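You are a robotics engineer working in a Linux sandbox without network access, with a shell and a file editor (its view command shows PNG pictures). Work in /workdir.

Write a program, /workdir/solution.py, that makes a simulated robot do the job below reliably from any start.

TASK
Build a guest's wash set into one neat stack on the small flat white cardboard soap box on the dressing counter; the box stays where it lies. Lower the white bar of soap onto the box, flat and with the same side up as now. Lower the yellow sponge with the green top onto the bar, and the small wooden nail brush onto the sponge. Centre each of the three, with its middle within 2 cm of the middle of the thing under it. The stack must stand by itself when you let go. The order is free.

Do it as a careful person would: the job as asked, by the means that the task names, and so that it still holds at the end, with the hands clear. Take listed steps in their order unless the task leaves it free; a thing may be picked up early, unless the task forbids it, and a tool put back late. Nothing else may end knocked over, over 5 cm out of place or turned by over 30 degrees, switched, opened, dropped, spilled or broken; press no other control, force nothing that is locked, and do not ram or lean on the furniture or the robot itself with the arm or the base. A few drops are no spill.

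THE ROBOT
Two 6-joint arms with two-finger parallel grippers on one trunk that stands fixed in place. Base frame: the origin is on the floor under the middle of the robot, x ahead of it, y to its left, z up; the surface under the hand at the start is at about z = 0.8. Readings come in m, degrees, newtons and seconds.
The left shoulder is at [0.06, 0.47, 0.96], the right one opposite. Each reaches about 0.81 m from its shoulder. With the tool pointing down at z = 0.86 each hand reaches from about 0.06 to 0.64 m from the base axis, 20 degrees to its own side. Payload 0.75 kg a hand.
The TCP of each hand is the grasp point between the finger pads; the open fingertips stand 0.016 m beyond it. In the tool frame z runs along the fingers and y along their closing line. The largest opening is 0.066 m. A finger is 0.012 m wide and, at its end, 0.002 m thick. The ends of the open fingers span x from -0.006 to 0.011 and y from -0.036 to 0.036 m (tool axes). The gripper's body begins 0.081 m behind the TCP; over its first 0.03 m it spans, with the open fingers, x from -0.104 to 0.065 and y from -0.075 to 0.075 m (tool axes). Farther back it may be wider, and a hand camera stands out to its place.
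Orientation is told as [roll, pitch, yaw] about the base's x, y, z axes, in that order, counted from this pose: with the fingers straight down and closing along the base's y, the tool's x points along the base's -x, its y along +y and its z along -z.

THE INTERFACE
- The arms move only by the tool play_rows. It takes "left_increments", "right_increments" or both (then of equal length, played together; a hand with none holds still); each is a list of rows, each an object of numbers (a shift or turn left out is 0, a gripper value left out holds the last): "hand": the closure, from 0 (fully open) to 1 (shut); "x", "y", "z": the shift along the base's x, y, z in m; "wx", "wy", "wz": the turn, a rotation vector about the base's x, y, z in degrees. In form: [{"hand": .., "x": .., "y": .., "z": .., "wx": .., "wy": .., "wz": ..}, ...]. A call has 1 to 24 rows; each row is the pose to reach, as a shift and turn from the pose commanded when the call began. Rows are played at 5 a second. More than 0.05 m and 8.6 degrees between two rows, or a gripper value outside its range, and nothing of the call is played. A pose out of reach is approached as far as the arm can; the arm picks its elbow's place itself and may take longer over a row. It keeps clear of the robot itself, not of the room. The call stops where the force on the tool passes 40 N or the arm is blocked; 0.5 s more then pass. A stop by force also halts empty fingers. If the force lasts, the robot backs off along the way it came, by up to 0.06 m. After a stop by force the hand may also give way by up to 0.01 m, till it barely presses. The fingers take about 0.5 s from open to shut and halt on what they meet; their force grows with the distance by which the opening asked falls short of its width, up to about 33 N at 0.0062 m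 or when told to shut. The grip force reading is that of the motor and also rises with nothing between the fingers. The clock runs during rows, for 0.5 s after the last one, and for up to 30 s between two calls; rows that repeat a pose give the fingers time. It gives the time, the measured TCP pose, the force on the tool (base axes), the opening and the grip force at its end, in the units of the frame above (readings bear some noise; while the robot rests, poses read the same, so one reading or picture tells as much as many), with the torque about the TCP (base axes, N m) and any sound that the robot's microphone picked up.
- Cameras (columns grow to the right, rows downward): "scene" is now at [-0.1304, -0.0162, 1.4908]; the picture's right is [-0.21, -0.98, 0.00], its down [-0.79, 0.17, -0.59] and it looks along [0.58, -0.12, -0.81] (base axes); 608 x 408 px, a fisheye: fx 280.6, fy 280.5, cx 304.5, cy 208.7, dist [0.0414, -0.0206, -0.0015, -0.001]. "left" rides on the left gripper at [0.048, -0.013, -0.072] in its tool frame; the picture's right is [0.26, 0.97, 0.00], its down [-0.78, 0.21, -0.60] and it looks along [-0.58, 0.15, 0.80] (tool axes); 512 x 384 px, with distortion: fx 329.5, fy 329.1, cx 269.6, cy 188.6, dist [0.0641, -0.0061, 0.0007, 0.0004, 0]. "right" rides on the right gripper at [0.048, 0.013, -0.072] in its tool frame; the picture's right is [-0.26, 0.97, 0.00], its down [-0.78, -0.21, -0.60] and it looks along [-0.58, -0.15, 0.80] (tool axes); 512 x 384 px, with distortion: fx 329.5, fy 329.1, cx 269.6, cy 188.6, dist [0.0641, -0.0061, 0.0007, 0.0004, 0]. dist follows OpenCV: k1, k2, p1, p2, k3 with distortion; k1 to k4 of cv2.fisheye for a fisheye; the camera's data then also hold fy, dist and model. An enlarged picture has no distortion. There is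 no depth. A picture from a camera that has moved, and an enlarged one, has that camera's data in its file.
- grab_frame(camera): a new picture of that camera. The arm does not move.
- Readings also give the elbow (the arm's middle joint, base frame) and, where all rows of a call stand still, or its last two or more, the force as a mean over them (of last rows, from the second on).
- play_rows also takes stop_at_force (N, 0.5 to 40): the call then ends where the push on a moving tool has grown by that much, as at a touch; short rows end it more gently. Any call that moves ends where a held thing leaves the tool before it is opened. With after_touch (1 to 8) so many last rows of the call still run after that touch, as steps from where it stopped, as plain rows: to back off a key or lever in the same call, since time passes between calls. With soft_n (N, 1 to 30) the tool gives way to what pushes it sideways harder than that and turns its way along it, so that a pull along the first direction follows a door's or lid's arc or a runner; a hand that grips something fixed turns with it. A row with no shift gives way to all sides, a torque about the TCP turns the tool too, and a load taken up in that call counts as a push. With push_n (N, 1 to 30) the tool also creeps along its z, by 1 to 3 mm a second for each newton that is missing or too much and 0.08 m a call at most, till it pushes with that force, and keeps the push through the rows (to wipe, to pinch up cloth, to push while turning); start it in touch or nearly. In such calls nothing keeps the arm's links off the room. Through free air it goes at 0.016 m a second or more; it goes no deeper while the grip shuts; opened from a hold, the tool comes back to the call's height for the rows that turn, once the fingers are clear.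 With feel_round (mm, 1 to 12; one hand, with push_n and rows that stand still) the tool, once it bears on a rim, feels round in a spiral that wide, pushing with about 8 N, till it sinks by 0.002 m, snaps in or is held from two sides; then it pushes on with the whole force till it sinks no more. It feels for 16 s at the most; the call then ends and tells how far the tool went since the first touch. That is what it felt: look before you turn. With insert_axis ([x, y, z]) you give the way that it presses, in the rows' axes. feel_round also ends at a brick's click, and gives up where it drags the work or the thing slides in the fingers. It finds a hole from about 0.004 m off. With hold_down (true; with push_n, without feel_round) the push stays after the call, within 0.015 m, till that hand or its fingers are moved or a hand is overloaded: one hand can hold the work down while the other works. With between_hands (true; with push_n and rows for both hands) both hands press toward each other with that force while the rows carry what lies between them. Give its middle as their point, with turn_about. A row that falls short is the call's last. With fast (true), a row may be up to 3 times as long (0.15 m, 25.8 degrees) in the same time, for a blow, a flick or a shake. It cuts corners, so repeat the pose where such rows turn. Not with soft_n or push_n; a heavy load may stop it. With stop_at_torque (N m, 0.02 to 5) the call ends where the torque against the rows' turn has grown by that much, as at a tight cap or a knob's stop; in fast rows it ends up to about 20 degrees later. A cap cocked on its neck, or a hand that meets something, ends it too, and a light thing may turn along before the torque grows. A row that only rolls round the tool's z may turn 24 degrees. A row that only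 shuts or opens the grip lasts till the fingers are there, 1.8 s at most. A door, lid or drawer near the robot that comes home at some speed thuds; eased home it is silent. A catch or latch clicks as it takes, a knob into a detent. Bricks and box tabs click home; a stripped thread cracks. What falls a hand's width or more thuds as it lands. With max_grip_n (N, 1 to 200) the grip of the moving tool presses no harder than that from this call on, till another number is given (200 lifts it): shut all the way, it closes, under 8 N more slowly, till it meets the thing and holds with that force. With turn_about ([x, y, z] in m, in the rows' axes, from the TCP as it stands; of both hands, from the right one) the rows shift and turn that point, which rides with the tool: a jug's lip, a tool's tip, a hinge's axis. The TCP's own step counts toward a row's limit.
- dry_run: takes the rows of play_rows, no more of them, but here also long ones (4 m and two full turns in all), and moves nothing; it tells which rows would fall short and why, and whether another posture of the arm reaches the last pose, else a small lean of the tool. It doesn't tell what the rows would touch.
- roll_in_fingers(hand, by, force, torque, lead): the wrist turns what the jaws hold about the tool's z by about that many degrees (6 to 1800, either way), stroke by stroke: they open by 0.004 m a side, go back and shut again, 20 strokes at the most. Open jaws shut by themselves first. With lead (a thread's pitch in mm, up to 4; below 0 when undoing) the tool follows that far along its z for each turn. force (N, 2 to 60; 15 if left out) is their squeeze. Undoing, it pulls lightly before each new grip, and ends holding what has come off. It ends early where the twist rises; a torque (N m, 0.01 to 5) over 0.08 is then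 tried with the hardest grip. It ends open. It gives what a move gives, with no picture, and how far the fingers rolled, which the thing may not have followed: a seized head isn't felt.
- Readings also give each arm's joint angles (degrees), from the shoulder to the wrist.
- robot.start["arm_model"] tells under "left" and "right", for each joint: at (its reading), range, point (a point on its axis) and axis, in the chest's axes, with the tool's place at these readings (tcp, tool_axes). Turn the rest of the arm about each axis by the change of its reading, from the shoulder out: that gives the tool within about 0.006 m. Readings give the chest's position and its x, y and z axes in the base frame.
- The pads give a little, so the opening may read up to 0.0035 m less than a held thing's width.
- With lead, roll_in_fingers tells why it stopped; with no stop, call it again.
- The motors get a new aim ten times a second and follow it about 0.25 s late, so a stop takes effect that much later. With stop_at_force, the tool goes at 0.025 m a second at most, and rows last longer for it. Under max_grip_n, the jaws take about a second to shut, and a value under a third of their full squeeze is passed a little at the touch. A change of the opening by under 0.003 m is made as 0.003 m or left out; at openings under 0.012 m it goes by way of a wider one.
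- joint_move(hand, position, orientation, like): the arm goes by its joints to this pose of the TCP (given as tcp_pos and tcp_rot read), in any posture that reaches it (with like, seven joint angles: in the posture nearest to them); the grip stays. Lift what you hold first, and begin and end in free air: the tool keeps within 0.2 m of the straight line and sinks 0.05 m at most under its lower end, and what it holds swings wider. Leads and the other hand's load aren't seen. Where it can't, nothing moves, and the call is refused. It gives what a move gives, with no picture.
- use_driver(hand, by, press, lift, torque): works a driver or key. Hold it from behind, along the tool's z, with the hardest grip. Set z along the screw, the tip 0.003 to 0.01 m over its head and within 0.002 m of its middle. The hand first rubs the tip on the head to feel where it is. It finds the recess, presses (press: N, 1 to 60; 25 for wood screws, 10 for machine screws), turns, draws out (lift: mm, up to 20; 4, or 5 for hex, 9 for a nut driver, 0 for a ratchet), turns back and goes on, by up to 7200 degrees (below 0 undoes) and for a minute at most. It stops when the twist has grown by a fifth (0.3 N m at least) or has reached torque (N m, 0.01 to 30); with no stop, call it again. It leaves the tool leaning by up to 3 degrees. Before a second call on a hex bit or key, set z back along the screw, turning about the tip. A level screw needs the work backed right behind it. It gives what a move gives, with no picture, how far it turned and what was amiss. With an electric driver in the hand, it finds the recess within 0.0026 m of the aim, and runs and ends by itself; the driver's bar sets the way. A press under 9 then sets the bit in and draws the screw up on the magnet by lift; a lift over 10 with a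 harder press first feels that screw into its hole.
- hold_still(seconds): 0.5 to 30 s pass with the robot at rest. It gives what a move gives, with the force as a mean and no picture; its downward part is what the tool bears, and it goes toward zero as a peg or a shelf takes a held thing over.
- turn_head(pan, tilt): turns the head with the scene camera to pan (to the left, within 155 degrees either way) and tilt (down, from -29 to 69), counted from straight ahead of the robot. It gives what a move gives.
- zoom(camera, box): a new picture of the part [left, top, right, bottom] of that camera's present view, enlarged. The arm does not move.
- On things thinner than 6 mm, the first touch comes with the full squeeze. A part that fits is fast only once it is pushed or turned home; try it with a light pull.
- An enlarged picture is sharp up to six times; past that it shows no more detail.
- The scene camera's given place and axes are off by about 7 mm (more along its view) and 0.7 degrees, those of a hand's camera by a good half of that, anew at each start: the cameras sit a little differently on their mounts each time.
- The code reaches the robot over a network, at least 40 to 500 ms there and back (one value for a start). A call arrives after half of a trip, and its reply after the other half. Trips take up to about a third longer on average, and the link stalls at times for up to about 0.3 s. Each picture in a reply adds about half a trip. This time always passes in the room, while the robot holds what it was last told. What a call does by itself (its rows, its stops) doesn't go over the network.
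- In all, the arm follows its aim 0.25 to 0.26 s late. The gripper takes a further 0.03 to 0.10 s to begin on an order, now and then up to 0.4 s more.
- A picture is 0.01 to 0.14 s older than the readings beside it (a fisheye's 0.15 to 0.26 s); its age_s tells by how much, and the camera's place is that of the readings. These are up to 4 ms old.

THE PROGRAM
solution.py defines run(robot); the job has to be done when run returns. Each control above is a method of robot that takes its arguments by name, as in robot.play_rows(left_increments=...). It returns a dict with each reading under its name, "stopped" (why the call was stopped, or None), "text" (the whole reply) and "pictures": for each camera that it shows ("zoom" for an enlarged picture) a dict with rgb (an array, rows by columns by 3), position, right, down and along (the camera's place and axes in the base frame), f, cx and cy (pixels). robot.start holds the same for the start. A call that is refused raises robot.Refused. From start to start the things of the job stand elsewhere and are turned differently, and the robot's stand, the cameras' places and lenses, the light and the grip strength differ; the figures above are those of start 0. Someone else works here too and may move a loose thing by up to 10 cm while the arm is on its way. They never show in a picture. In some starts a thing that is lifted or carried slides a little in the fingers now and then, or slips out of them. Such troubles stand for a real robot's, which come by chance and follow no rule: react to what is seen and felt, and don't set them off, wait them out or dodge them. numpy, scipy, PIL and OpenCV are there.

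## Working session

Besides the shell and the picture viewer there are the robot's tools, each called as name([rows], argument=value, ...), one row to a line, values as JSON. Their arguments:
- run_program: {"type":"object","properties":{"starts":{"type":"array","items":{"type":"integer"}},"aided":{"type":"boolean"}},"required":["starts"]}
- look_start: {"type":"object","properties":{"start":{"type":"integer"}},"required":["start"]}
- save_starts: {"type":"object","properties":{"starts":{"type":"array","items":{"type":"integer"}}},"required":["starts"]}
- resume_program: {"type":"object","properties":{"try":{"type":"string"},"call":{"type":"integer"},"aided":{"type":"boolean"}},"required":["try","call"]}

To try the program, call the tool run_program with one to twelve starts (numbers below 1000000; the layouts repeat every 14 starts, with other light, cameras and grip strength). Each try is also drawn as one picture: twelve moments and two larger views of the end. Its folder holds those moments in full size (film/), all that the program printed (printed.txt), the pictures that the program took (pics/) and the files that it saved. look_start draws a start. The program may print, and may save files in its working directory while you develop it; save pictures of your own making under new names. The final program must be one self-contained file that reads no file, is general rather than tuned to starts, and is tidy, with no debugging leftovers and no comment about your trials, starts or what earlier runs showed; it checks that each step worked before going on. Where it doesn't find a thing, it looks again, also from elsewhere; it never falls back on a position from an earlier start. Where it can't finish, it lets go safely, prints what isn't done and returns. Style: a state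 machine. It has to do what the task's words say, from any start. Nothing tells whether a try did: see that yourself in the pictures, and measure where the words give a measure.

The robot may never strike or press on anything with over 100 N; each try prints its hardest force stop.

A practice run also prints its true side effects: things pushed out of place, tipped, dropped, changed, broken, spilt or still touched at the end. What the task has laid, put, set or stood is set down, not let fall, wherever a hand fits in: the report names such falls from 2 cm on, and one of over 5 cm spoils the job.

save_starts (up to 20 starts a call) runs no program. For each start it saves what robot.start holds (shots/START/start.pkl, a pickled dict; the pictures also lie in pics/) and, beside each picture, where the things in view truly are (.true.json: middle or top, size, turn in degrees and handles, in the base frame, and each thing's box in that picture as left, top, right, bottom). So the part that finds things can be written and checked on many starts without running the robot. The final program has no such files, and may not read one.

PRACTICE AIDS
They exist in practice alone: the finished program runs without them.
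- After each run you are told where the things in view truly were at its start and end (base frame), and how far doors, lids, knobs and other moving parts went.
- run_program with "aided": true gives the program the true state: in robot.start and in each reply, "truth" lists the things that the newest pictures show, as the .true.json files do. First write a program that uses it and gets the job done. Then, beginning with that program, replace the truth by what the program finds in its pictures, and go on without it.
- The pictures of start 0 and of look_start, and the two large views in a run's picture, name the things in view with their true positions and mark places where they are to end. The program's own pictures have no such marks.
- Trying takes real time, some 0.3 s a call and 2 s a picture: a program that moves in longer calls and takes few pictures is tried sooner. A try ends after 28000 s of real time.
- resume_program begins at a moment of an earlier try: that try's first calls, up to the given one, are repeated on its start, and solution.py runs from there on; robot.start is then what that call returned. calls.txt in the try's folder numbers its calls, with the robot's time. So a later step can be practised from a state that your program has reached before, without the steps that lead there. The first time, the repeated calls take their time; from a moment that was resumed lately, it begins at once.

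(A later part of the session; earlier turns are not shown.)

```bash
cd /workdir && cat src/p3_survey.py src/p4_plan.py
```

```text
# ------------------------------------------------------------------------------------ survey

CELL = 0.0025
GRID_X = np.arange(0.2, 0.7, CELL)
GRID_Y = np.arange(-0.4, 0.5, CELL)
ANYWHERE = Spot(0.45, 0.0, COUNTER_Z, 0.0)


def from_above(view, image, z):
    """An image of a view, laid out on the level plane at z: rows along x, columns along y."""
    plane = np.stack(np.broadcast_arrays(GRID_X[:, None], GRID_Y[None, :], z), axis=-1)
    return view.sample(image, view.project(plane))


def regions(view, things):
    """The pixels in which each thing should show, given those in front of it."""
    order = sorted(things, key=lambda name: (round(things[name].z, 2), -things[name].x))
    labels = np.full((view.height, view.width), -1)
    for index, name in enumerate(order):
        labels[view.silhouette(SHAPES[name].vertices, things[name].frame) > 0] = index
    return {name: (labels == index) & (view.hidden == 0) for index, name in enumerate(order)}


def colour_match(view, name, region):
    """How well a region has a thing's colour, from 0 to 1; lettering speaks against the soap."""
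    if not region.any():
        return 0.0
    match = view.maps[SHAPES[name].colour][region].mean()
    return float(match - (inked(view, region) if name == "soap" else 0.0))


def inked(view, region):
    core = cv2.erode(region.astype(np.uint8), np.ones((int(np.sqrt(region.sum()) / 3) + 1,) * 2)) > 0
    return float(view.maps["print"][core].mean()) if core.any() else 0.0


def carried(group, origin, target):
    """A group of things after the rigid move that takes the spot origin to target."""
    rotation = turn(UP * (target.yaw - origin.yaw))
    return {name: Spot(*(rotation @ (spot.point - origin.point) + target.point),
                       wrap(spot.yaw + target.yaw - origin.yaw)) for name, spot in group.items()}


def candidates(view, group, count=3):
    """The likeliest places of a pile of things, by matching its outline all over the counter."""
    base = next(iter(group.values()))
    level = (base.z + max(spot.z + SHAPES[name].size[2] for name, spot in group.items())) / 2
    ray = base.point - view.position
    maps = {name: from_above(view, view.maps[SHAPES[name].colour] * (1 - view.hidden), level) for name in group}
    yaws = np.arange(0, 180 if len(group) == 1 else 360, 15) + base.yaw
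    scores = []
    for yaw in yaws:
        labels = np.zeros((97, 97), np.uint8)
        for index, (name, spot) in enumerate(carried(group, base, Spot(0, 0, base.z, yaw)).items(), 1):
            points = placed(SHAPES[name].vertices, spot.frame)
            flat = (points + np.outer(level - points[:, 2], ray / ray[2]))[:, 1::-1] / CELL + 48
            cv2.fillConvexPoly(labels, np.int32(cv2.convexHull(flat.astype(np.float32)) * 8), index, shift=3)
        score = 0
        for index, name in enumerate(group, 1):
            inside = np.float32(labels == index)
            ring = cv2.dilate(inside, np.ones((7, 7))) * (labels == 0)
            score = score + cv2.filter2D(maps[name], -1, inside - 2 * ring, borderType=cv2.BORDER_CONSTANT)
        scores.append(score / np.count_nonzero(labels))
    best, turned = np.max(scores, axis=0), np.argmax(scores, axis=0)
    for _ in range(count):
        row, column = np.unravel_index(np.argmax(best), best.shape)
        if best[row, column] < 0.25:
            return
        yield carried(group, base, Spot(GRID_X[row], GRID_Y[column], base.z, yaws[turned[row, column]]))
        cv2.circle(best, (int(column), int(row)), 16, 0, -1)


def nudged(things, changes):
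    """Things shifted and turned by three numbers each; under the sponge the soap goes with the box."""
    changes = dict(zip(things, np.reshape(changes, (-1, 3))))
    if {"box", "soap", "sponge"} <= things.keys() and things["sponge"].z > things["soap"].z:
        changes["soap"] = changes["box"]
    return {name: spot.moved(*changes[name]) for name, spot in things.items()}


def refine(view, group):
    """Fit a pile of things to a view, first as one body, then each by itself.

    White on white, the soap is told from the box only to some millimetres; less is left as it was.
    """
    def fitted(spots_of, sigmas):
        values, _, support = fit(
            view, SHAPES, lambda trial: {name: spot.frame for name, spot in spots_of(trial).items()},
            np.zeros(len(sigmas)), np.diag(np.power(sigmas, -2.0)), (8, 5, 3, 3))
        return spots_of(values), support

    base = next(iter(group.values()))
    rigid, rigid_support = fitted(lambda values: carried(group, base, base.moved(*values)), [0.01, 0.01, 10])
    free, support = fitted(lambda values: nudged(rigid, values), [0.004, 0.004, 3] * len(group))
    if list(group) == ["box", "soap"]:
        if carried(free, free["box"], rigid["box"])["soap"].distance(rigid["soap"]) < 0.007:
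            return rigid, rigid_support
    return free, support


def likeness(view, group, support):
    """How sure it is, from 0 to 1, that a fitted pile is what the picture shows."""
    shown, top = regions(view, group), list(group)[-1]
    areas = [shown[name].sum() + 1 for name in group]
    match = np.average([colour_match(view, name, shown[name]) for name in group], weights=areas)
    blank = 1 - ramp(inked(view, shown[top]), 0.1, 0.4) if top == "box" else 0.0
    return (min(match, colour_match(view, top, shown[top])) + confirmed(support) - blank) / 2


def locate(view, group):
    """Find a pile of things (bottom first) on the counter; None where nothing fits."""
    guesses = list(candidates(view, group))
    for guess in guesses[:1]:
        upper = [name for name in ("sponge", "brush") if name in guess and len(guess) > 1]
        alone = {name: found[name] for name in upper for found in candidates(view, {name: guess[name]}, 1)}
        guesses += [{**guess, **alone}] if alone else []
    best, best_likeness = None, 0.65
    for guess in guesses:
        found, support = refine(view, guess)
        if likeness(view, found, support) > best_likeness:
            best, best_likeness = found, likeness(view, found, support)
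    return best


def without_things(view, things):
    """The view with the known things counted as hidden."""
    view = copy(view)
    view.hidden = view.hidden | np.any(list(regions(view, things).values()), axis=0)
    return view


def with_loose(view, things):
    """Known things, together with those of the rest that lie flat on the counter beside them."""
    things = dict(things)
    for name in LAYERS:
        loose = None if name in things else locate(without_things(view, things), {name: ANYWHERE})
        if loose:
            core = placed(footprint(name, 0.008), loose[name].frame)
            if not any(over(core, other, spot) for other, spot in things.items() if spot.z == COUNTER_Z):
                things.update(loose)
    return things


def glimpse(view, name, near):
    """Roughly where a thing is, by the patch of its colour nearest to a spot; None if there is none."""
    patches = [guess[name] for guess in candidates(view, {name: replace(ANYWHERE, z=near.z)})]
    return min((patch for patch in patches if patch.distance(near) < 0.25), key=near.distance, default=None)


def locate_askew(view, name, near):
    """Find a thing close up that may lean on another or lie on it; None where nothing fits."""
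    patch = glimpse(view, name, replace(near, z=COUNTER_Z + 0.015))
    if patch is None:
        return None
    information = np.diag(np.power([0.02, 0.02, 0.02, 20, 15, 15], -2.0))
    best, best_likeness = None, 0.65
    for tilt in ((0, 0), (25, 0), (-25, 0), (0, 25), (0, -25)):
        spot = Spot(*patch.point, patch.yaw, *(turn(UP * patch.yaw)[:2, :2] @ tilt))
        for spans in ((24, 24, 14, 8), (8, 5, 3, 3)):
            values, _, support = fit(view, SHAPES, lambda trial: {name: Spot(*trial).frame},
                                     np.array(astuple(spot)), information, spans)
            spot = rocked(view, Spot(*values)) if name == "soap" else Spot(*values)
        if likeness(view, {name: spot}, support) > best_likeness:
            best, best_likeness = spot, likeness(view, {name: spot}, support)
    return best


def without_colours(view, names):
    """The view with all that has the colour of the named things counted as hidden."""
    view = copy(view)
    for name in names:
        patches = cv2.morphologyEx(np.uint8(view.maps[SHAPES[name].colour] > 0.5), cv2.MORPH_OPEN, np.ones((5, 5)))
        view.hidden = view.hidden | patches
    return view


def interpret(view, pile):
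    """Where the four things are, given that the stack may be the expected pile or a lower part of it."""
    best, best_area = {}, 0.0
    for height in range(len(pile), 0, -1):
        stack = locate(without_colours(view, LAYERS[max(height, 2):]), {name: pile[name] for name in LAYERS[:height]})
        if stack is None or not all(over(stack[upper].point, lower, stack[lower])
                                    for lower, upper in zip(LAYERS, LAYERS[1:height])):
            continue
        things = with_loose(view, stack)
        area = sum(region.sum() * (2 * colour_match(view, name, region) - 1)
                   for name, region in regions(view, things).items())
        if (len(things), area) > (len(best), 1.01 * best_area):
            best, best_area = things, area
    return best


def distance_to(cells):
    return cv2.distanceTransform(np.uint8(~cells), cv2.DIST_L2, 5) * CELL


def clutter_and_edge(view, things):
    """For each cell of the grid, the distance to other belongings and to the counter's front edge."""
    covered = np.any(list(regions(view, things).values()), axis=0)
    covered = cv2.dilate(from_above(view, np.float32(covered), COUNTER_Z), np.ones((13, 13))) > 0
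    bare = from_above(view, view.maps["counter"] * (view.maps["print"] < 0.9), COUNTER_Z) > 0.5
    edge = GRID_X[front_edge(from_above(view, view.tones[2], COUNTER_Z), things)]
    inland = np.broadcast_to(GRID_X[:, None] - edge, bare.shape)
    return distance_to(~bare & ~covered & (inland > 0.02)), inland


def front_edge(light, things):
    """The grid row of the counter's front edge: the farthest long line before the nearest thing."""
    steps = np.abs(gaussian_filter1d(light, 1, axis=0, order=1))
    lines = np.median(maximum_filter1d(steps, 5, axis=0)[:, np.abs(GRID_Y) < 0.25], axis=1)
    lines[GRID_X > min(spot.x for spot in things.values())] = 0
    return int(np.flatnonzero(lines >= min(0.02, lines.max()))[-1])


# ---------------------------------------------------------------------------------- planning

SHOULDERS = {"left": np.array([0.06, 0.47, 0.96]), "right": np.array([0.06, -0.47, 0.96])}
ARM_LENGTH = 0.606
WRIST_LENGTH = 0.2
FINGERTIP = 0.016
FULL_OPENING = 0.066
CLUTTER_TOP = COUNTER_Z + 0.08
HOVER = 0.085
MOVE_COST = 3.0


@dataclass(frozen=True)
class Grip:
    """A way of taking a thing: where the hand goes in its frame, and what the fingers do there."""
    heading: float
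    lean: float
    offset: tuple
    tips: float
    opening: float
    force: float
    widths: tuple
    cost: float

    @property
    def frame(self):
        height = self.tips + FINGERTIP * np.cos(np.radians(self.lean))
        return attitude(self.heading, self.lean), np.array([*self.offset, height])


# The sponge is as wide as the fingers open, so it is taken gently by a corner.
LEAN_COSTS = {0: 0.5, 10: 0.15, 20: 0.0, 28: 0.1, 35: 0.3}
GRIPS = {
    "soap": [Grip(0, lean, (0, 0), 0.009, FULL_OPENING, 200, (0.049, 0.059), cost)
             for lean, cost in LEAN_COSTS.items()],
    "sponge": [Grip(45 * sign, lean, (0.0375, 0.0225 * sign), 0.014, FULL_OPENING, 4, (0.028, 0.05), cost)
               for sign in (1, -1) for lean, cost in ((13, 0.0), (18, 1.0))],
    "brush": [Grip(0, lean, (0, 0), 0.013, 0.048, 200, (0.03, 0.04), cost) for lean, cost in LEAN_COSTS.items()]}


def finger(sign, opening, length):
    """Vertices of the outer part of a finger, in the tool's frame."""
    return np.array([[x, sign * (opening / 2 + y), FINGERTIP - back] for back in (0.0, length)
                     for x in (-0.0014 - 0.33 * back, 0.0085 + 0.22 * back)
                     for y in (0.078 * back, 0.002 + 0.38 * back)])


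def hand_points(opening):
    """Points on the outside of the fingers and the gripper's body, in the tool's frame."""
    fingers = [finger(sign, opening, length)[[5, 7]] for sign in (1, -1) for length in np.arange(0, 0.08, 0.014)]
    body = [*product((-0.035, 0.035), np.linspace(-0.075, 0.075, 7), [-0.075]),
            *product([0.067], (-0.025, 0.0, 0.025), [-0.068]),
            *product((-0.07, -0.104), (-0.04, 0.0, 0.04), (-0.1, -0.14))]
    return np.vstack([*fingers, body])


def posture(side, axes, point):
    """The shoulder's distance to the wrist, the wrist's heading from it, and its bend and twist."""
    offset = point - WRIST_LENGTH * axes[..., 2] - SHOULDERS[side]
    stretch = np.linalg.norm(offset, axis=-1)
    heading = np.arctan2(offset[..., 1], offset[..., 0])
    pitch = np.arcsin(offset[..., 2] / stretch) - np.arccos(np.minimum(stretch / ARM_LENGTH, 1))
    forearm = np.stack([np.cos(heading) * np.cos(pitch), np.sin(heading) * np.cos(pitch), np.sin(pitch)], axis=-1)
    x, y, z = np.einsum("...i,...ij->j...", forearm, axes)
    return stretch, np.degrees(heading), np.degrees(np.arccos(z)), np.degrees(np.arctan2(y, -x))


def look_up(grid, points):
    rows = np.clip(np.rint((points[..., 0] - GRID_X[0]) / CELL).astype(int), 0, len(GRID_X) - 1)
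    columns = np.clip(np.rint((points[..., 1] - GRID_Y[0]) / CELL).astype(int), 0, len(GRID_Y) - 1)
    return grid[rows, columns]


@dataclass(frozen=True)
class Obstacle:
    """Something upright: each grid cell's distance to its footprint, and its top."""
    distance: np.ndarray
    top: float

    def clearance(self, points):
        return np.hypot(look_up(self.distance, points), np.maximum(points[..., 2] - self.top, 0)).min(axis=-1)


def obstacles_of(things, without=None):
    obstacles = []
    for name in things.keys() - {without}:
        spot, shape = things[name], SHAPES[name]
        cells = np.stack(np.broadcast_arrays(GRID_X[:, None] - spot.x, GRID_Y[None, :] - spot.y), axis=-1)
        outside = np.abs(cells @ spot.frame[0][:2, :2]) - np.array(shape.size[:2]) / 2
        top = placed(shape.vertices, spot.frame)[:, 2].max()
        obstacles.append(Obstacle(np.linalg.norm(np.maximum(outside, 0), axis=-1), top))
    return obstacles


def next_spot(pile):
    """Where the next thing belongs on a pile: over the top one's middle, in line with it.

    The sponge rocks on the soap's domed top, so the brush goes over the soap's ridge to balance it.
    """
    name, spot = list(pile.items())[-1]
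    if name == "sponge":
        across = pile["soap"].frame[0][:, 1]
        spot = spot.moved(*across[:2] * np.clip((pile["soap"].point - spot.point) @ across, -0.008, 0.008))
    return replace(spot, z=spot.z + SHAPES[name].size[2])


def grown(pile, name):
    """The pile as it will be when it is the named thing's turn."""
    pile = dict(pile)
    for layer in LAYERS[len(pile):LAYERS.index(name)]:
        pile[layer] = next_spot(pile)
    return pile


@dataclass(frozen=True)
class Move:
    """One arm takes a thing from one spot to another."""
    name: str
    side: str
    grip: Grip
    source: Spot
    target: Spot


class Planner:
    """Rates ways of moving the things by the strain on the arms and the room around the hands."""

    def __init__(self, clutter, inland):
        self.clutter, self.inland = Obstacle(clutter, CLUTTER_TOP), inland
        self.failures = Counter()

    def shun(self, move):
        self.failures[move.grip, move.side] += 1

    def hold_costs(self, name, spots, obstacles):
        """The cost of each grip with each arm (rows) at each of the spots (columns)."""
        rotations = np.array([spot.frame[0] for spot in spots])
        points, costs = np.array([spot.point for spot in spots]), []
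        for grip in GRIPS[name]:
            axes, tcp = rotations @ grip.frame[0], rotations @ grip.frame[1] + points
            hand = hand_points(grip.opening) @ axes.transpose(0, 2, 1) + tcp[:, None]
            room = np.min([obstacle.clearance(hand) for obstacle in obstacles], axis=0)
            crowding = 2 * ramp(room, 0.03, 0.01) ** 2 + 20 * ramp(room, 0.01, 0.0) ** 2
            crowding += 2 * ramp(self.clutter.clearance(hand), 0.015, 0.0)
            crowding += 20 * ramp(np.degrees(np.arccos(-axes[:, 2, 2])), 36, 60) ** 2
            for side in SHOULDERS:
                stretch, _, bend, twist = posture(side, axes, tcp + UP * HOVER)
                strain = (ramp(stretch, 0.555, 0.585) ** 2 + 60 * ramp(stretch, 0.585, 0.615) ** 2
                          + 60 * ramp(np.abs(twist), 150, 185) ** 2 + 60 * ramp(bend, 112, 135) ** 2)
                costs.append(crowding + strain + grip.cost + 0.3 * self.failures[grip, side] ** 2)
        return np.array(costs)

    def best_holds(self, name, spots, obstacles):
        """As hold_costs for the better way round of each spot, and the turn that makes it so."""
        both = [self.hold_costs(name, [spot.moved(0, 0, flip) for spot in spots], obstacles) for flip in (0, 180)]
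        return np.min(both, axis=0), 180 * np.argmin(both, axis=0)

    def free_spots(self, name, obstacles):
        """Spots on the bare counter where a thing could be set down, each with its cost."""
        free = np.min([self.inland, self.clutter.distance, *(other.distance for other in obstacles)], axis=0)
        spots = [Spot(GRID_X[row], GRID_Y[column], COUNTER_Z, yaw)
                 for row, column in product(range(32, 140, 6), range(60, 300, 6)) if free[row, column] > 0.03
                 for yaw in range(0, 180, 15)]
        underside = footprint(name)
        room = look_up(free, np.array([placed(underside, spot.frame) for spot in spots])).min(axis=1)
        costs = 2 * ramp(room, 0.045, 0.015) ** 2 + 10 * ramp(room, 0.018, 0.008)
        return [spot for spot, space in zip(spots, room) if space > 0.008], costs[room > 0.008]

    def ways(self, name, things, pile):
        """The cheapest way onto the pile directly and by way of free spots, each as (cost, first move)."""
        source, pile = things[name], grown(pile, name)
        later = obstacles_of({**things, **pile}, name)
        skews = np.arange(-90, 90, 10)
        goals = [next_spot(pile).moved(0, 0, skew) for skew in skews]
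        spots, spot_costs = self.free_spots(name, later + obstacles_of(things, name))
        take, take_flip = self.best_holds(name, [source], obstacles_of(things, name))
        put, put_flip = self.best_holds(name, goals, later)
        rest, rest_flip = self.best_holds(name, spots, later + obstacles_of(things, name))
        put = put + np.sqrt(np.abs(skews)) * 1.5
        onward = spot_costs + MOVE_COST + (rest + put.min(axis=1, keepdims=True)).min(axis=0)
        second_rest = (rest + onward).min(axis=1, keepdims=True)
        onward = np.minimum(onward, spot_costs + MOVE_COST + (rest + second_rest).min(axis=0))
        for ends, costs, flips in ((goals, take + put, put_flip), (spots, take + rest + onward, rest_flip)):
            hold, end = np.unravel_index(np.argmin(costs), costs.shape)
            grip, side = list(product(GRIPS[name], SHOULDERS))[hold]
            yield costs[hold, end], Move(name, side, grip, source.moved(0, 0, take_flip[hold, 0]),
                                         ends[end].moved(0, 0, flips[hold, end]))

    def aside(self, name, things, pile):
        """The best move of a thing to a free spot."""
        return list(self.ways(name, things, pile))[1][1]

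    def take_cost(self, name, things):
        return self.best_holds(name, [things[name]], obstacles_of(things, name))[0].min()

    def burden(self, things, pile):
        """How hard the loose things will be to take, each at its turn."""
        return sum(self.take_cost(name, {**things, **grown(pile, name)}) for name in things if name not in pile)

    def next_move(self, things, pile):
        """The next layer's move, unless a later one lies in its way or too near the growing stack."""
        relief = {name: self.burden(things, pile) - self.take_cost(name, things)
                  - self.burden({other: spot for other, spot in things.items() if other != name}, pile)
                  for name in LAYERS[len(pile) + 1:]}
        if relief and max(relief.values()) > MOVE_COST:
            return self.aside(max(relief, key=relief.get), things, pile)
        return min(self.ways(LAYERS[len(pile)], things, pile), key=lambda way: way[0])[1]
```

```bash
cd /workdir && cat src/p5_arm.py
```

```text
# -------------------------------------------------------------------------------------- arms

class Trouble(Exception):
    """A step did not go as it should."""


class Rig:
    """The robot with its latest readings and the pose that each arm was last told."""

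    def __init__(self, robot):
        self.robot, self.readings = robot, dict(robot.start)
        self.commands = {side: self.pose(side) for side in SHOULDERS}

    def pose(self, side):
        return attitude(*self.readings[f"{side}_tcp_rot"][::-1]), np.array(self.readings[f"{side}_tcp_pos"])

    def call(self, control, **arguments):
        try:
            reply = getattr(self.robot, control)(**arguments)
        except self.robot.Refused as refusal:
            raise Trouble(f"{control} was refused: {refusal}") from refusal
        self.readings.update(reply)
        if reply.get("stopped"):
            self.commands = {side: self.pose(side) for side in SHOULDERS}
            raise Trouble(f"a move was stopped: {reply['stopped']}")
        for side in SHOULDERS:
            if f"{side} hand out of reach" in reply["text"]:
                self.commands[side] = self.pose(side)
                raise Trouble(f"the {side} hand fell short")
        return reply

    def picture(self, control, **arguments):
        return next(iter(self.call(control, **arguments)["pictures"].values()))


class Arm:
    """One arm's moves and its hand camera."""

    def __init__(self, rig, side):
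        self.rig, self.side = rig, side
        self.camera_offset = np.zeros(3)
        self.counter = None
        self.tilt, self.tilt_spread = np.zeros(2), 3.5

    @property
    def pose(self):
        return self.rig.pose(self.side)

    @property
    def command(self):
        return self.rig.commands[self.side]

    @property
    def opening(self):
        return self.rig.readings[f"{self.side}_gripper_width"]

    @property
    def usual_error(self):
        """What is known beforehand of the error of the hand's pose: its tilt as last measured."""
        return np.array([0, 0, 0, *self.tilt, 0])

    def play(self, poses, opening=None, **options):
        for first in range(0, len(poses), 18):
            batch, (axes, point) = poses[first:first + 18], self.command
            rows = [dict(zip(("x", "y", "z", "wx", "wy", "wz"),
                             map(float, [*(pose[1] - point), *turn_vector(pose[0] @ axes.T)]))) for pose in batch]
            if opening is not None:
                rows[0]["hand"] = closure(opening)
            self.rig.call("play_rows", **{f"{self.side}_increments": rows}, **options)
            self.rig.commands[self.side] = batch[-1]

    def set_opening(self, opening, force=200):
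        self.play([self.command] * 4, opening, max_grip_n=force)

    def let_go(self, opening):
        """Open little by little, so that nothing springs out of the fingers."""
        steps = np.arange(opening, self.opening, -0.004)[::-1]
        self.rig.call("play_rows", **{f"{self.side}_increments": [
            {"hand": closure(step)} for step in [*steps, opening, opening]]})

    def glide(self, goal, pace=0.012):
        """A short straight move of the command, at so many m a row."""
        self.play(straight(self.command, goal, pace) + [goal])

    def creep(self, goal, climb, stuck=False):
        """A small exact move: the shoulder alone climbs, and the wrist alone points the hand at the goal.

        The elbow rests and the shoulder keeps one direction, so their friction does not bend the path.
        A shoulder that has just reversed may be stuck, and is then not counted on to follow.
        """
        shoulder = SHOULDERS[self.side]
        radius = (self.pose[1] - shoulder) * [1, 1, 0]
        rotation = turn(np.degrees(np.cross(radius, UP) * climb / (radius @ radius)))
        tilt = rotation, shoulder - rotation @ shoulder
        axes, point = self.pose if stuck else compose(tilt, self.pose)
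        along = axes[:, 2]
        aim = along[:2] + np.clip((goal[1] - point)[:2], -0.008, 0.008) / WRIST_LENGTH
        swivel = np.degrees(np.cross(along, np.append(aim, -np.sqrt(1 - aim @ aim))))
        swivel += along * np.clip((turn_vector(goal[0] @ axes.T) - swivel)[2] / along[2], -4, 4)
        axes, point = compose(tilt, self.command)
        wrist, axes = point - WRIST_LENGTH * axes[:, 2], turn(swivel) @ axes
        self.glide((axes, wrist + WRIST_LENGTH * axes[:, 2]), 0.006)

    def rise(self, height):
        """Straight up from where the hand is."""
        start = self.pose
        for _ in range(14):
            risen = self.pose[1][2] - start[1][2]
            if risen > height:
                break
            self.creep(start, 0.008 if risen < 0.012 else 0.012, stuck=risen < 0.002)

    def sink(self, goal, floor):
        """Come down over a goal in small steps; true if the hand is held up before it gets to the floor."""
        heights = [self.pose[1][2]]
        while heights[-1] > floor:
            stalled = len(heights) > 1 and heights[-2] - heights[-1] < 0.0007
            self.creep(self.pose if stalled else goal, -0.002, stuck=stalled)
            heights.append(self.pose[1][2])
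            if len(heights) > 4 and heights[-5] - heights[-1] < 0.002:
                self.creep(self.pose, 0.005, stuck=True)
                return True
        return False

    def travel(self, goal, obstacles, load=None):
        """A long move that passes over the obstacles with the hand and with the points of its load."""
        points = hand_points(self.opening) if load is None else np.vstack([hand_points(self.opening), load])
        poses = self.swing(self.command, goal)
        floors = []
        for pose in poses:
            body = placed(points, pose)
            floors.append(pose[1][2] + max(np.max(
                obstacle.top + 0.06 - body[:, 2], initial=-1.0, where=look_up(obstacle.distance, body) < 0.04)
                for obstacle in obstacles))
        floors = np.minimum(np.maximum.accumulate(floors), np.maximum.accumulate(floors[::-1])[::-1])
        floors = maximum_filter1d(floors, 3)
        rows = [self.command]
        for pose in [raised(pose, max(0.0, floor - pose[1][2])) for pose, floor in zip(poses, floors)]:
            rows += straight(rows[-1], pose, 0.025)
        self.play(rows[1:] + rows[-1:])

    def swing(self, start, goal):
        """Poses between two, the wrist going straight and turning the way that its stop allows."""
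        ends = []
        for axes, point in (start, goal):
            heading, angles = posture(self.side, axes, point)[1], angles_of(axes)
            angles[0] = heading + wrap(angles[0] - heading)
            ends.append(np.array([*(point - WRIST_LENGTH * axes[:, 2])[:2], point[2], *angles]))
        change = ends[1] - ends[0]
        length = np.linalg.norm(change[:3]) + 0.1 * np.radians(abs(change[3]))
        poses = []
        for state in np.linspace(*ends, int(max(length / 0.022, np.linalg.norm(change[3:]) / 7.5)) + 2):
            axes = attitude(*state[3:])
            poses.append((axes, state[:3] + WRIST_LENGTH * axes[:, 2] * [1, 1, 0]))
        return poses

    def park(self, obstacles):
        """Go to the side, out of the head camera's sight, with the wrist's twist much as it is."""
        heading = posture(self.side, *self.command)[1]
        twist = np.clip(wrap(angles_of(self.command[0])[0] - heading), -150, 150)
        point = np.array([0.30, 0.9 * SHOULDERS[self.side][1], 1.04])
        self.travel((attitude(posture(self.side, attitude(0), point)[1] + twist), point), obstacles)

    def anchor(self):
        """Tell the arm its commanded pose outright, so that later shifts count from a known one."""
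        axes, point = self.command
        self.rig.call("joint_move", hand=self.side, position=point.tolist(),
                      orientation=angles_of(axes)[::-1].tolist(),
                      like=list(self.rig.readings[f"{self.side}_joint angles"]))

    def calibrate(self):
        """Find where the hand camera sits on its mount from the open fingers in its picture."""
        view = View(self.rig.picture("grab_frame", camera=self.side))
        axes, point = self.pose
        fingers = {sign: Shape((), "dark", finger(sign, self.opening, 0.035)) for sign in (1, -1)}
        offset, _, support = fit(view, fingers, lambda shift: dict.fromkeys(fingers, (axes, point + axes @ shift)),
                                 np.zeros(3), np.eye(3) / 0.004 ** 2, (30, 20, 12, 6, 3, 3))
        found = min(share.confirmed for share in support.values()) > 0.45
        if found:
            self.camera_offset = offset
        return found

    def look(self):
        picture = self.rig.picture("grab_frame", camera=self.side)
        view = View(picture, -self.pose[0] @ self.camera_offset, self.counter)
        for sign in (1, -1):
            view.hidden |= cv2.dilate(view.silhouette(finger(sign, self.opening, 0.068), self.pose), np.ones((7, 7)))
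        if self.counter is None:
            self.counter = view.counter
        return view


def closure(opening):
    return float(np.clip(1 - opening / FULL_OPENING, 0, 1))


def straight(start, goal, pace):
    """Evenly spaced poses after start, up to goal."""
    shift, twist = goal[1] - start[1], turn_vector(goal[0] @ start[0].T)
    count = int(max(np.linalg.norm(shift) / pace, np.linalg.norm(twist) / 8)) + 1
    return [(turn(twist * share) @ start[0], start[1] + shift * share) for share in np.arange(1, count + 1) / count]


def peeking(pose, point):
    """A pose, swivelled about the wrist if need be so that a point is well within the camera's picture."""
    axes, wrist = pose[0], pose[1] - WRIST_LENGTH * pose[0][:, 2]
    x, _, z = (point - wrist) @ axes
    axes = axes @ turn([0, max(0.0, np.degrees(np.arctan2(x, z)) + 9), 0])
    return axes, wrist + WRIST_LENGTH * axes[:, 2]


def motion(values, centre):
    """The frame that turns about a centre by values[3:6] degrees and shifts by values[:3]."""
    rotation = turn(values[3:6])
    return rotation, centre + values[:3] - rotation @ centre


def corrected(view, pose, error):
    """A hand camera's view from where it truly is, given the error of the hand's pose."""
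    return view.shifted(motion(error, pose[1]))


class Sighting:
    """Follows a pile in the hand camera, and so learns how far the hand is from where it reads.

    The top of the pile is the reference. All other things have some play, and help to tell the tilt.
    """

    def __init__(self, arm, pile, things):
        self.arm, self.names, self.things = arm, list(pile), {**things, **pile}
        self.error = arm.usual_error
        self.covariance = np.diag(np.square([0.02, 0.02, 0.008, arm.tilt_spread, arm.tilt_spread, 5]))
        self.drift = np.array([0.002, 0.002, 0.002, 0.7, 0.7, 0.7])
        self.view = None

    def true(self, pose):
        return turn(self.error[3:]) @ pose[0], pose[1] + self.error[:3]

    def reading(self, pose):
        return turn(self.error[3:]).T @ pose[0], pose[1] - self.error[:3]

    def find(self):
        view, top = self.arm.look(), self.names[-1]
        offsets = [self.things[top].point - guess[top].point for guess in candidates(view, {top: self.things[top]})]
        results = []
        for offset in offsets:
            if np.linalg.norm(offset) < 0.05:
                error, covariance, pile, support = self._fit(view, [*offset, *self.error[3:]], (24, 24, 14, 8))
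                if abs(error[2]) < 0.018 and np.hypot(*error[3:5]) < 10:
                    results.append((likeness(corrected(view, self.arm.pose, error), pile, support), error, covariance))
        sureness, *state = max(results, key=lambda result: result[0], default=(0.0,))
        if sureness < 0.65:
            raise Trouble(f"the {top} is not where it was")
        self.error, self.covariance = state

    def follow(self):
        self.covariance = self.covariance + np.diag(self.drift ** 2)
        view = self.arm.look()
        error, covariance, _, support = self._fit(view, self.error, (14, 8))
        if confirmed(support) < 0.5:
            raise Trouble(f"the {self.names[-1]} has moved")
        self.error, self.covariance, self.view = error, covariance, corrected(view, self.arm.pose, error)

    def fix_tilt(self):
        """Keep the tilt from here on: close up, rounded outlines would only lead it astray."""
        self.arm.tilt, self.arm.tilt_spread = self.error[3:5], 1.8
        self.drift[3:5] = 0.0
        self.covariance = np.linalg.inv(np.linalg.inv(self.covariance) + np.diag([0, 0, 0, 400, 400, 0]))

    def _fit(self, view, start, spans):
        centre = self.arm.pose[1]
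        play = np.ravel([[1e-5, 1e-5, 0.01] if name == self.names[-1] else [0.004, 0.004, 3] for name in self.things])

        def frames_of(values):
            back = inverse(motion(values, centre))
            return {name: compose(back, spot.frame) for name, spot in nudged(self.things, values[6:]).items()}

        information = block_diag(np.linalg.inv(self.covariance), np.diag(play ** -2.0))
        mean = np.append(self.error, 0 * play)
        values = fit(view, SHAPES, frames_of, mean, information, spans, np.append(start, 0 * play))[0]
        if self.names == ["box", "soap"]:
            frame = frames_of(values)["soap"]
            offset = lettering(view, frame)
            if offset is not None:
                values[:3] -= frame[0] @ offset
        values, posterior, support = fit(view, SHAPES, frames_of, mean, information, (5, 3, 3), values)
        spots = nudged(self.things, values[6:])
        return (values[:6], np.linalg.inv(posterior)[:6, :6],
                {name: spots[name] for name in self.names}, {name: support[name] for name in self.names})
```

```bash
cd /workdir && cat src/p6_job.py
```

```text
# ------------------------------------------------------------------------------ state machine

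HEAD_VIEWS = ((4, 48, (185, 130, 425, 290)), (-12, 52, (140, 90, 470, 310)), (22, 52, (140, 90, 470, 310)))
HAND_VIEWS = (("left", 0.31, 0.26), ("left", 0.31, 0.1), ("right", 0.31, -0.08))
CENTRED = 0.016
DOUBTFUL = 2
MOST_TROUBLES = 12
MOST_MOVES = 30


class State(Enum):
    PREPARE = auto()
    SURVEY = auto()
    SEARCH = auto()
    PLAN = auto()
    EXAMINE = auto()
    AIM = auto()
    APPROACH = auto()
    GRASP = auto()
    CARRY = auto()
    LOWER = auto()
    RELEASE = auto()
    RETREAT = auto()
    RECOVER = auto()
    GIVE_UP = auto()
    DONE = auto()


class Job:
    """Each state is a method that does one step, checks it and names the next state."""

    def __init__(self, robot):
        self.rig = Rig(robot)
        self.arms = {side: Arm(self.rig, side) for side in SHOULDERS}
        self.arm = self.arms["left"]
        self.things, self.pile, self.last_seen, self.doubts = {}, {"box": ANYWHERE}, {}, Counter()
        self.planner = self.move = self.sighting = self.aimed = self.held = None
        self.moves = self.troubles = self.attempts = 0

    def run(self):
        state = State.PREPARE
        while state is not State.DONE:
            try:
                state = getattr(self, state.name.lower())()
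            except Trouble as trouble:
                print(f"{state.name}: {trouble}")
                self.troubles += 1
                state = State.RECOVER if self.troubles < 2 * MOST_TROUBLES else State.GIVE_UP

    # What the states share.

    def obstacles(self, without=None):
        if self.planner is None:
            return [Obstacle(np.zeros((len(GRID_X), len(GRID_Y))), COUNTER_Z + 0.1)]
        return [self.planner.clutter, *obstacles_of(self.things, without)]

    def head_view(self, pan, tilt, box):
        self.rig.call("turn_head", pan=pan, tilt=tilt)
        return View(self.rig.picture("zoom", camera="scene", box=list(box)))

    def hand_view(self, side, x, y):
        self.arm = self.arms[side]
        self.arm.travel((attitude(0, 10), np.array([x, y, 1.02])), self.obstacles())
        view = self.arm.look()
        self.arm.park(self.obstacles())
        return view

    def take_in(self, view):
        """Add what a view shows to the known things; true once all four are known."""
        self.things = with_loose(view, self.things) if self.things else interpret(view, self.pile)
        self.last_seen.update(self.things)
        if self.things and self.planner is None:
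            self.planner = Planner(*clutter_and_edge(view, self.things))
        return len(self.things) == len(LAYERS)

    def glimpse_rest(self, view):
        """Take patches of colour for the things that do not lie flat; true if each has one."""
        things = self.things or with_loose(view, {"box": self.last_seen["box"]})
        patches = {name: glimpse(without_things(view, things), name,
                                 replace(self.last_seen.get(name, things["box"]), z=COUNTER_Z))
                   for name in LAYERS if name not in things}
        if any(patch is None or self.doubts[name] > 2 * DOUBTFUL for name, patch in patches.items()):
            return False
        self.things = {**things, **patches}
        self.doubts |= Counter(dict.fromkeys(patches, DOUBTFUL))
        return True

    def choose(self, move):
        self.move, self.arm, self.aimed, self.attempts = move, self.arms[move.side], None, 0

    def aside(self, name):
        return self.planner.aside(name, self.things, {
            layer: spot for layer, spot in self.pile.items() if LAYERS.index(layer) < LAYERS.index(name)})

    def settle_over(self, pile, goal, height):
        """Find a pile from above and come down to a height over a goal pose on it."""
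        arm, top = self.arm, list(pile.values())[-1]
        sighting = Sighting(arm, pile, self.things if top.is_flat else {})
        high, low = (top.lifted(goal, level) for level in (height + 0.035, height))
        arm.travel(peeking(high, top.point + UP * 0.02), self.obstacles())
        sighting.find()
        for pose in (high, low):
            arm.glide(sighting.reading(peeking(pose, top.point + UP * 0.02)))
            sighting.follow()
        sighting.fix_tilt()
        arm.glide(sighting.reading(low))
        sighting.follow()
        return sighting

    def holding(self):
        return self.held is not None and self.move.grip.widths[0] < self.arm.opening < self.move.grip.widths[1]

    def check_hold(self):
        if not self.holding():
            raise Trouble(f"the {self.move.name} is not in the fingers")

    def release_pose(self):
        return (self.aimed or self.sighting).reading(compose(self.move.target.frame, inverse(self.held)))

    # The states.

    def prepare(self):
        """Take both hands out of the head camera's sight and measure their cameras' mounts."""
        for arm in self.arms.values():
            self.arm = arm
            arm.park(self.obstacles())
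            arm.anchor()
            for _ in range(2):
                if arm.calibrate():
                    break
                arm.glide((arm.command[0], arm.command[1] + [0.05, 0, 0]), 0.025)
        return State.SURVEY

    def survey(self):
        self.things = {}
        return State.PLAN if self.take_in(self.head_view(*HEAD_VIEWS[0])) else State.SEARCH

    def search(self):
        """Look for what is missing with the head turned, then by colour, then with the hands' cameras."""
        found = (any(map(self.take_in, starmap(self.head_view, HEAD_VIEWS)))
                 or self.last_seen and self.glimpse_rest(self.head_view(*HEAD_VIEWS[0]))
                 or any(map(self.take_in, starmap(self.hand_view, HAND_VIEWS))))
        return State.PLAN if found else State.GIVE_UP

    def plan(self):
        """Judge the stack as it stands, and choose the next move."""
        self.pile = {name: self.things[name] for name in LAYERS if name == "box" or self.things[name].z > COUNTER_Z}
        stacked = list(self.pile)
        centred = all(self.pile[upper].distance(self.pile[lower]) < CENTRED
                      for lower, upper in zip(stacked, stacked[1:]))
        if centred and len(stacked) == len(LAYERS):
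            print("The stack stands.")
            return State.DONE
        self.moves += 1
        if self.moves > MOST_MOVES or self.troubles > MOST_TROUBLES:
            return State.GIVE_UP
        doubtful = [name for name in LAYERS[:0:-1] if self.doubts[name] >= DOUBTFUL and name not in stacked[:-1]]
        if doubtful:
            self.choose(self.aside(min(doubtful, key=self.doubts.get)))
            return State.EXAMINE
        self.choose(self.planner.next_move(self.things, self.pile) if centred else self.aside(stacked[-1]))
        return State.AIM if self.move.target.z > COUNTER_Z else State.APPROACH

    def examine(self):
        """Measure from above how a doubtful thing lies, so that it can be laid flat on the counter."""
        name, arm, source = self.move.name, self.arm, self.move.source
        self.doubts[name] += 1
        above = attitude(angles_of(compose(source.frame, self.move.grip.frame)[0])[0], 10), source.point + UP * 0.14
        arm.travel(peeking(above, source.point), self.obstacles())
        spot = locate_askew(corrected(arm.look(), arm.pose, arm.usual_error), name, source)
        if spot is None:
            raise Trouble(f"the {name} is not where it was")
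        self.pile.pop(name, None)
        self.things[name] = self.last_seen[name] = spot
        self.choose(self.aside(name))
        if self.arm is not arm:
            arm.park(self.obstacles())
        return State.APPROACH

    def aim(self):
        """Measure the stack with the empty hand, from the posture in which it will set the thing down."""
        move, arm, top = self.move, self.arm, list(self.pile)[-1]
        goal = compose(move.target.frame, move.grip.frame)
        self.doubts[top] += 1
        self.aimed = self.settle_over(self.pile, goal, 0.03)
        pose = self.aimed.reading(goal)
        arm.creep(pose, min(0.0, pose[1][2] + 0.016 - arm.pose[1][2]))
        self.aimed.follow()
        self.doubts[top] = 0
        arm.rise(0.02)
        return State.APPROACH

    def approach(self):
        """Come down around the thing, steered by the hand camera."""
        move, arm = self.move, self.arm
        goal = compose(move.source.frame, move.grip.frame)
        self.doubts[move.name] += 1
        arm.set_opening(move.grip.opening)
        pile = {**self.pile, move.name: move.source} if move.name in self.pile else {move.name: move.source}
        self.sighting = sighting = self.settle_over(pile, goal, 0.05)
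        if move.name == "soap":
            self.move = replace(move, source=rocked(sighting.view, move.source))
        for height in (0.038, 0.028, 0.017, 0.007, 0.0):
            mark = move.source.lifted(goal, height)
            for _ in range(5):
                pose = sighting.reading(mark)
                arm.creep(pose, min(0.0, pose[1][2] - arm.pose[1][2]))
                sighting.follow()
                along, across, above = (sighting.true(arm.pose)[1] - mark[1]) @ turn(UP * angles_of(goal[0])[0])
                if abs(across) < 0.002 and abs(along) < 0.003 and above < 0.003:
                    break
            else:
                raise Trouble(f"the hand does not settle over the {move.name}")
        return State.GRASP

    def grasp(self):
        """Close the fingers, which centres the thing between them, and lift it."""
        move, arm = self.move, self.arm
        axes, point = compose(inverse(self.sighting.true(arm.pose)), move.source.frame)
        self.held = axes, point - (axes @ move.grip.frame[1] + point) * [0, 1, 0]
        arm.set_opening(0.0, move.grip.force)
        self.check_hold()
        arm.rise(0.015)
        self.check_hold()
        self.doubts[move.name] = 0
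        return State.CARRY

    def carry(self):
        move, arm = self.move, self.arm
        if move.target.z > COUNTER_Z:
            self.pile[move.name] = move.target
        load = placed(SHAPES[move.name].vertices[::3], self.held)
        arm.travel(raised(self.release_pose(), 0.048), self.obstacles(move.name), load)
        self.check_hold()
        return State.LOWER

    def lower(self):
        """Line up high enough to allow for a slide in the fingers, then come down until the thing is borne.

        The sponge gives too much for that to show, and neither it nor what lies on it is pressed.
        """
        arm, move, goal = self.arm, self.move, self.release_pose()
        arm.rise(goal[1][2] + 0.03 - arm.pose[1][2])
        arm.glide(raised(goal, 0.04))
        for _ in range(6):
            arm.creep(goal, min(0.0, goal[1][2] + 0.022 - arm.pose[1][2]))
            miss = arm.pose[1] - goal[1]
            if np.hypot(*miss[:2]) < 0.0015 and miss[2] < 0.026:
                break
        soft = move.name == "sponge" or move.target.z > COUNTER_Z + 0.05
        borne = arm.sink(goal, goal[1][2] - (0.02 if not soft else 0.001 if self.aimed else 0.004))
        self.check_hold()
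        if not (borne or soft):
            raise Trouble(f"nothing bears the {move.name}")
        return State.RELEASE

    def release(self):
        move, arm = self.move, self.arm
        arm.let_go(move.grip.opening)
        self.held = None
        self.things[move.name] = move.target
        if arm.opening < move.grip.opening - 0.004:
            raise Trouble("the fingers do not open")
        arm.rise(0.035)
        return State.RETREAT

    def retreat(self):
        self.arm.park(self.obstacles())
        return State.SURVEY

    def recover(self):
        """Try again with what is still held, else take it back; with an empty hand, start afresh."""
        arm, move = self.arm, self.move
        if move is not None:
            self.planner.shun(move)
        if self.holding():
            self.attempts += 1
            if self.attempts > 1:
                self.move, self.aimed = replace(move, target=move.source), None
            arm.rise(0.015)
            return State.CARRY
        if self.held is not None:
            self.held = None
            arm.set_opening(move.grip.opening)
        arm.rise(0.035)
        return State.RETREAT if self.planner else State.PREPARE

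    def give_up(self):
        """Set down what is still held right where it is, and tell what is not done."""
        with suppress(Trouble):
            if self.holding():
                self.arm.sink(self.arm.pose, COUNTER_Z)
                self.release()
        undone = [name for name in LAYERS[1:] if name not in self.things or self.things[name].z <= COUNTER_Z]
        print("Not done:", ", ".join(undone) or "centring")
        return State.DONE


def run(robot):
    Job(robot).run()
```

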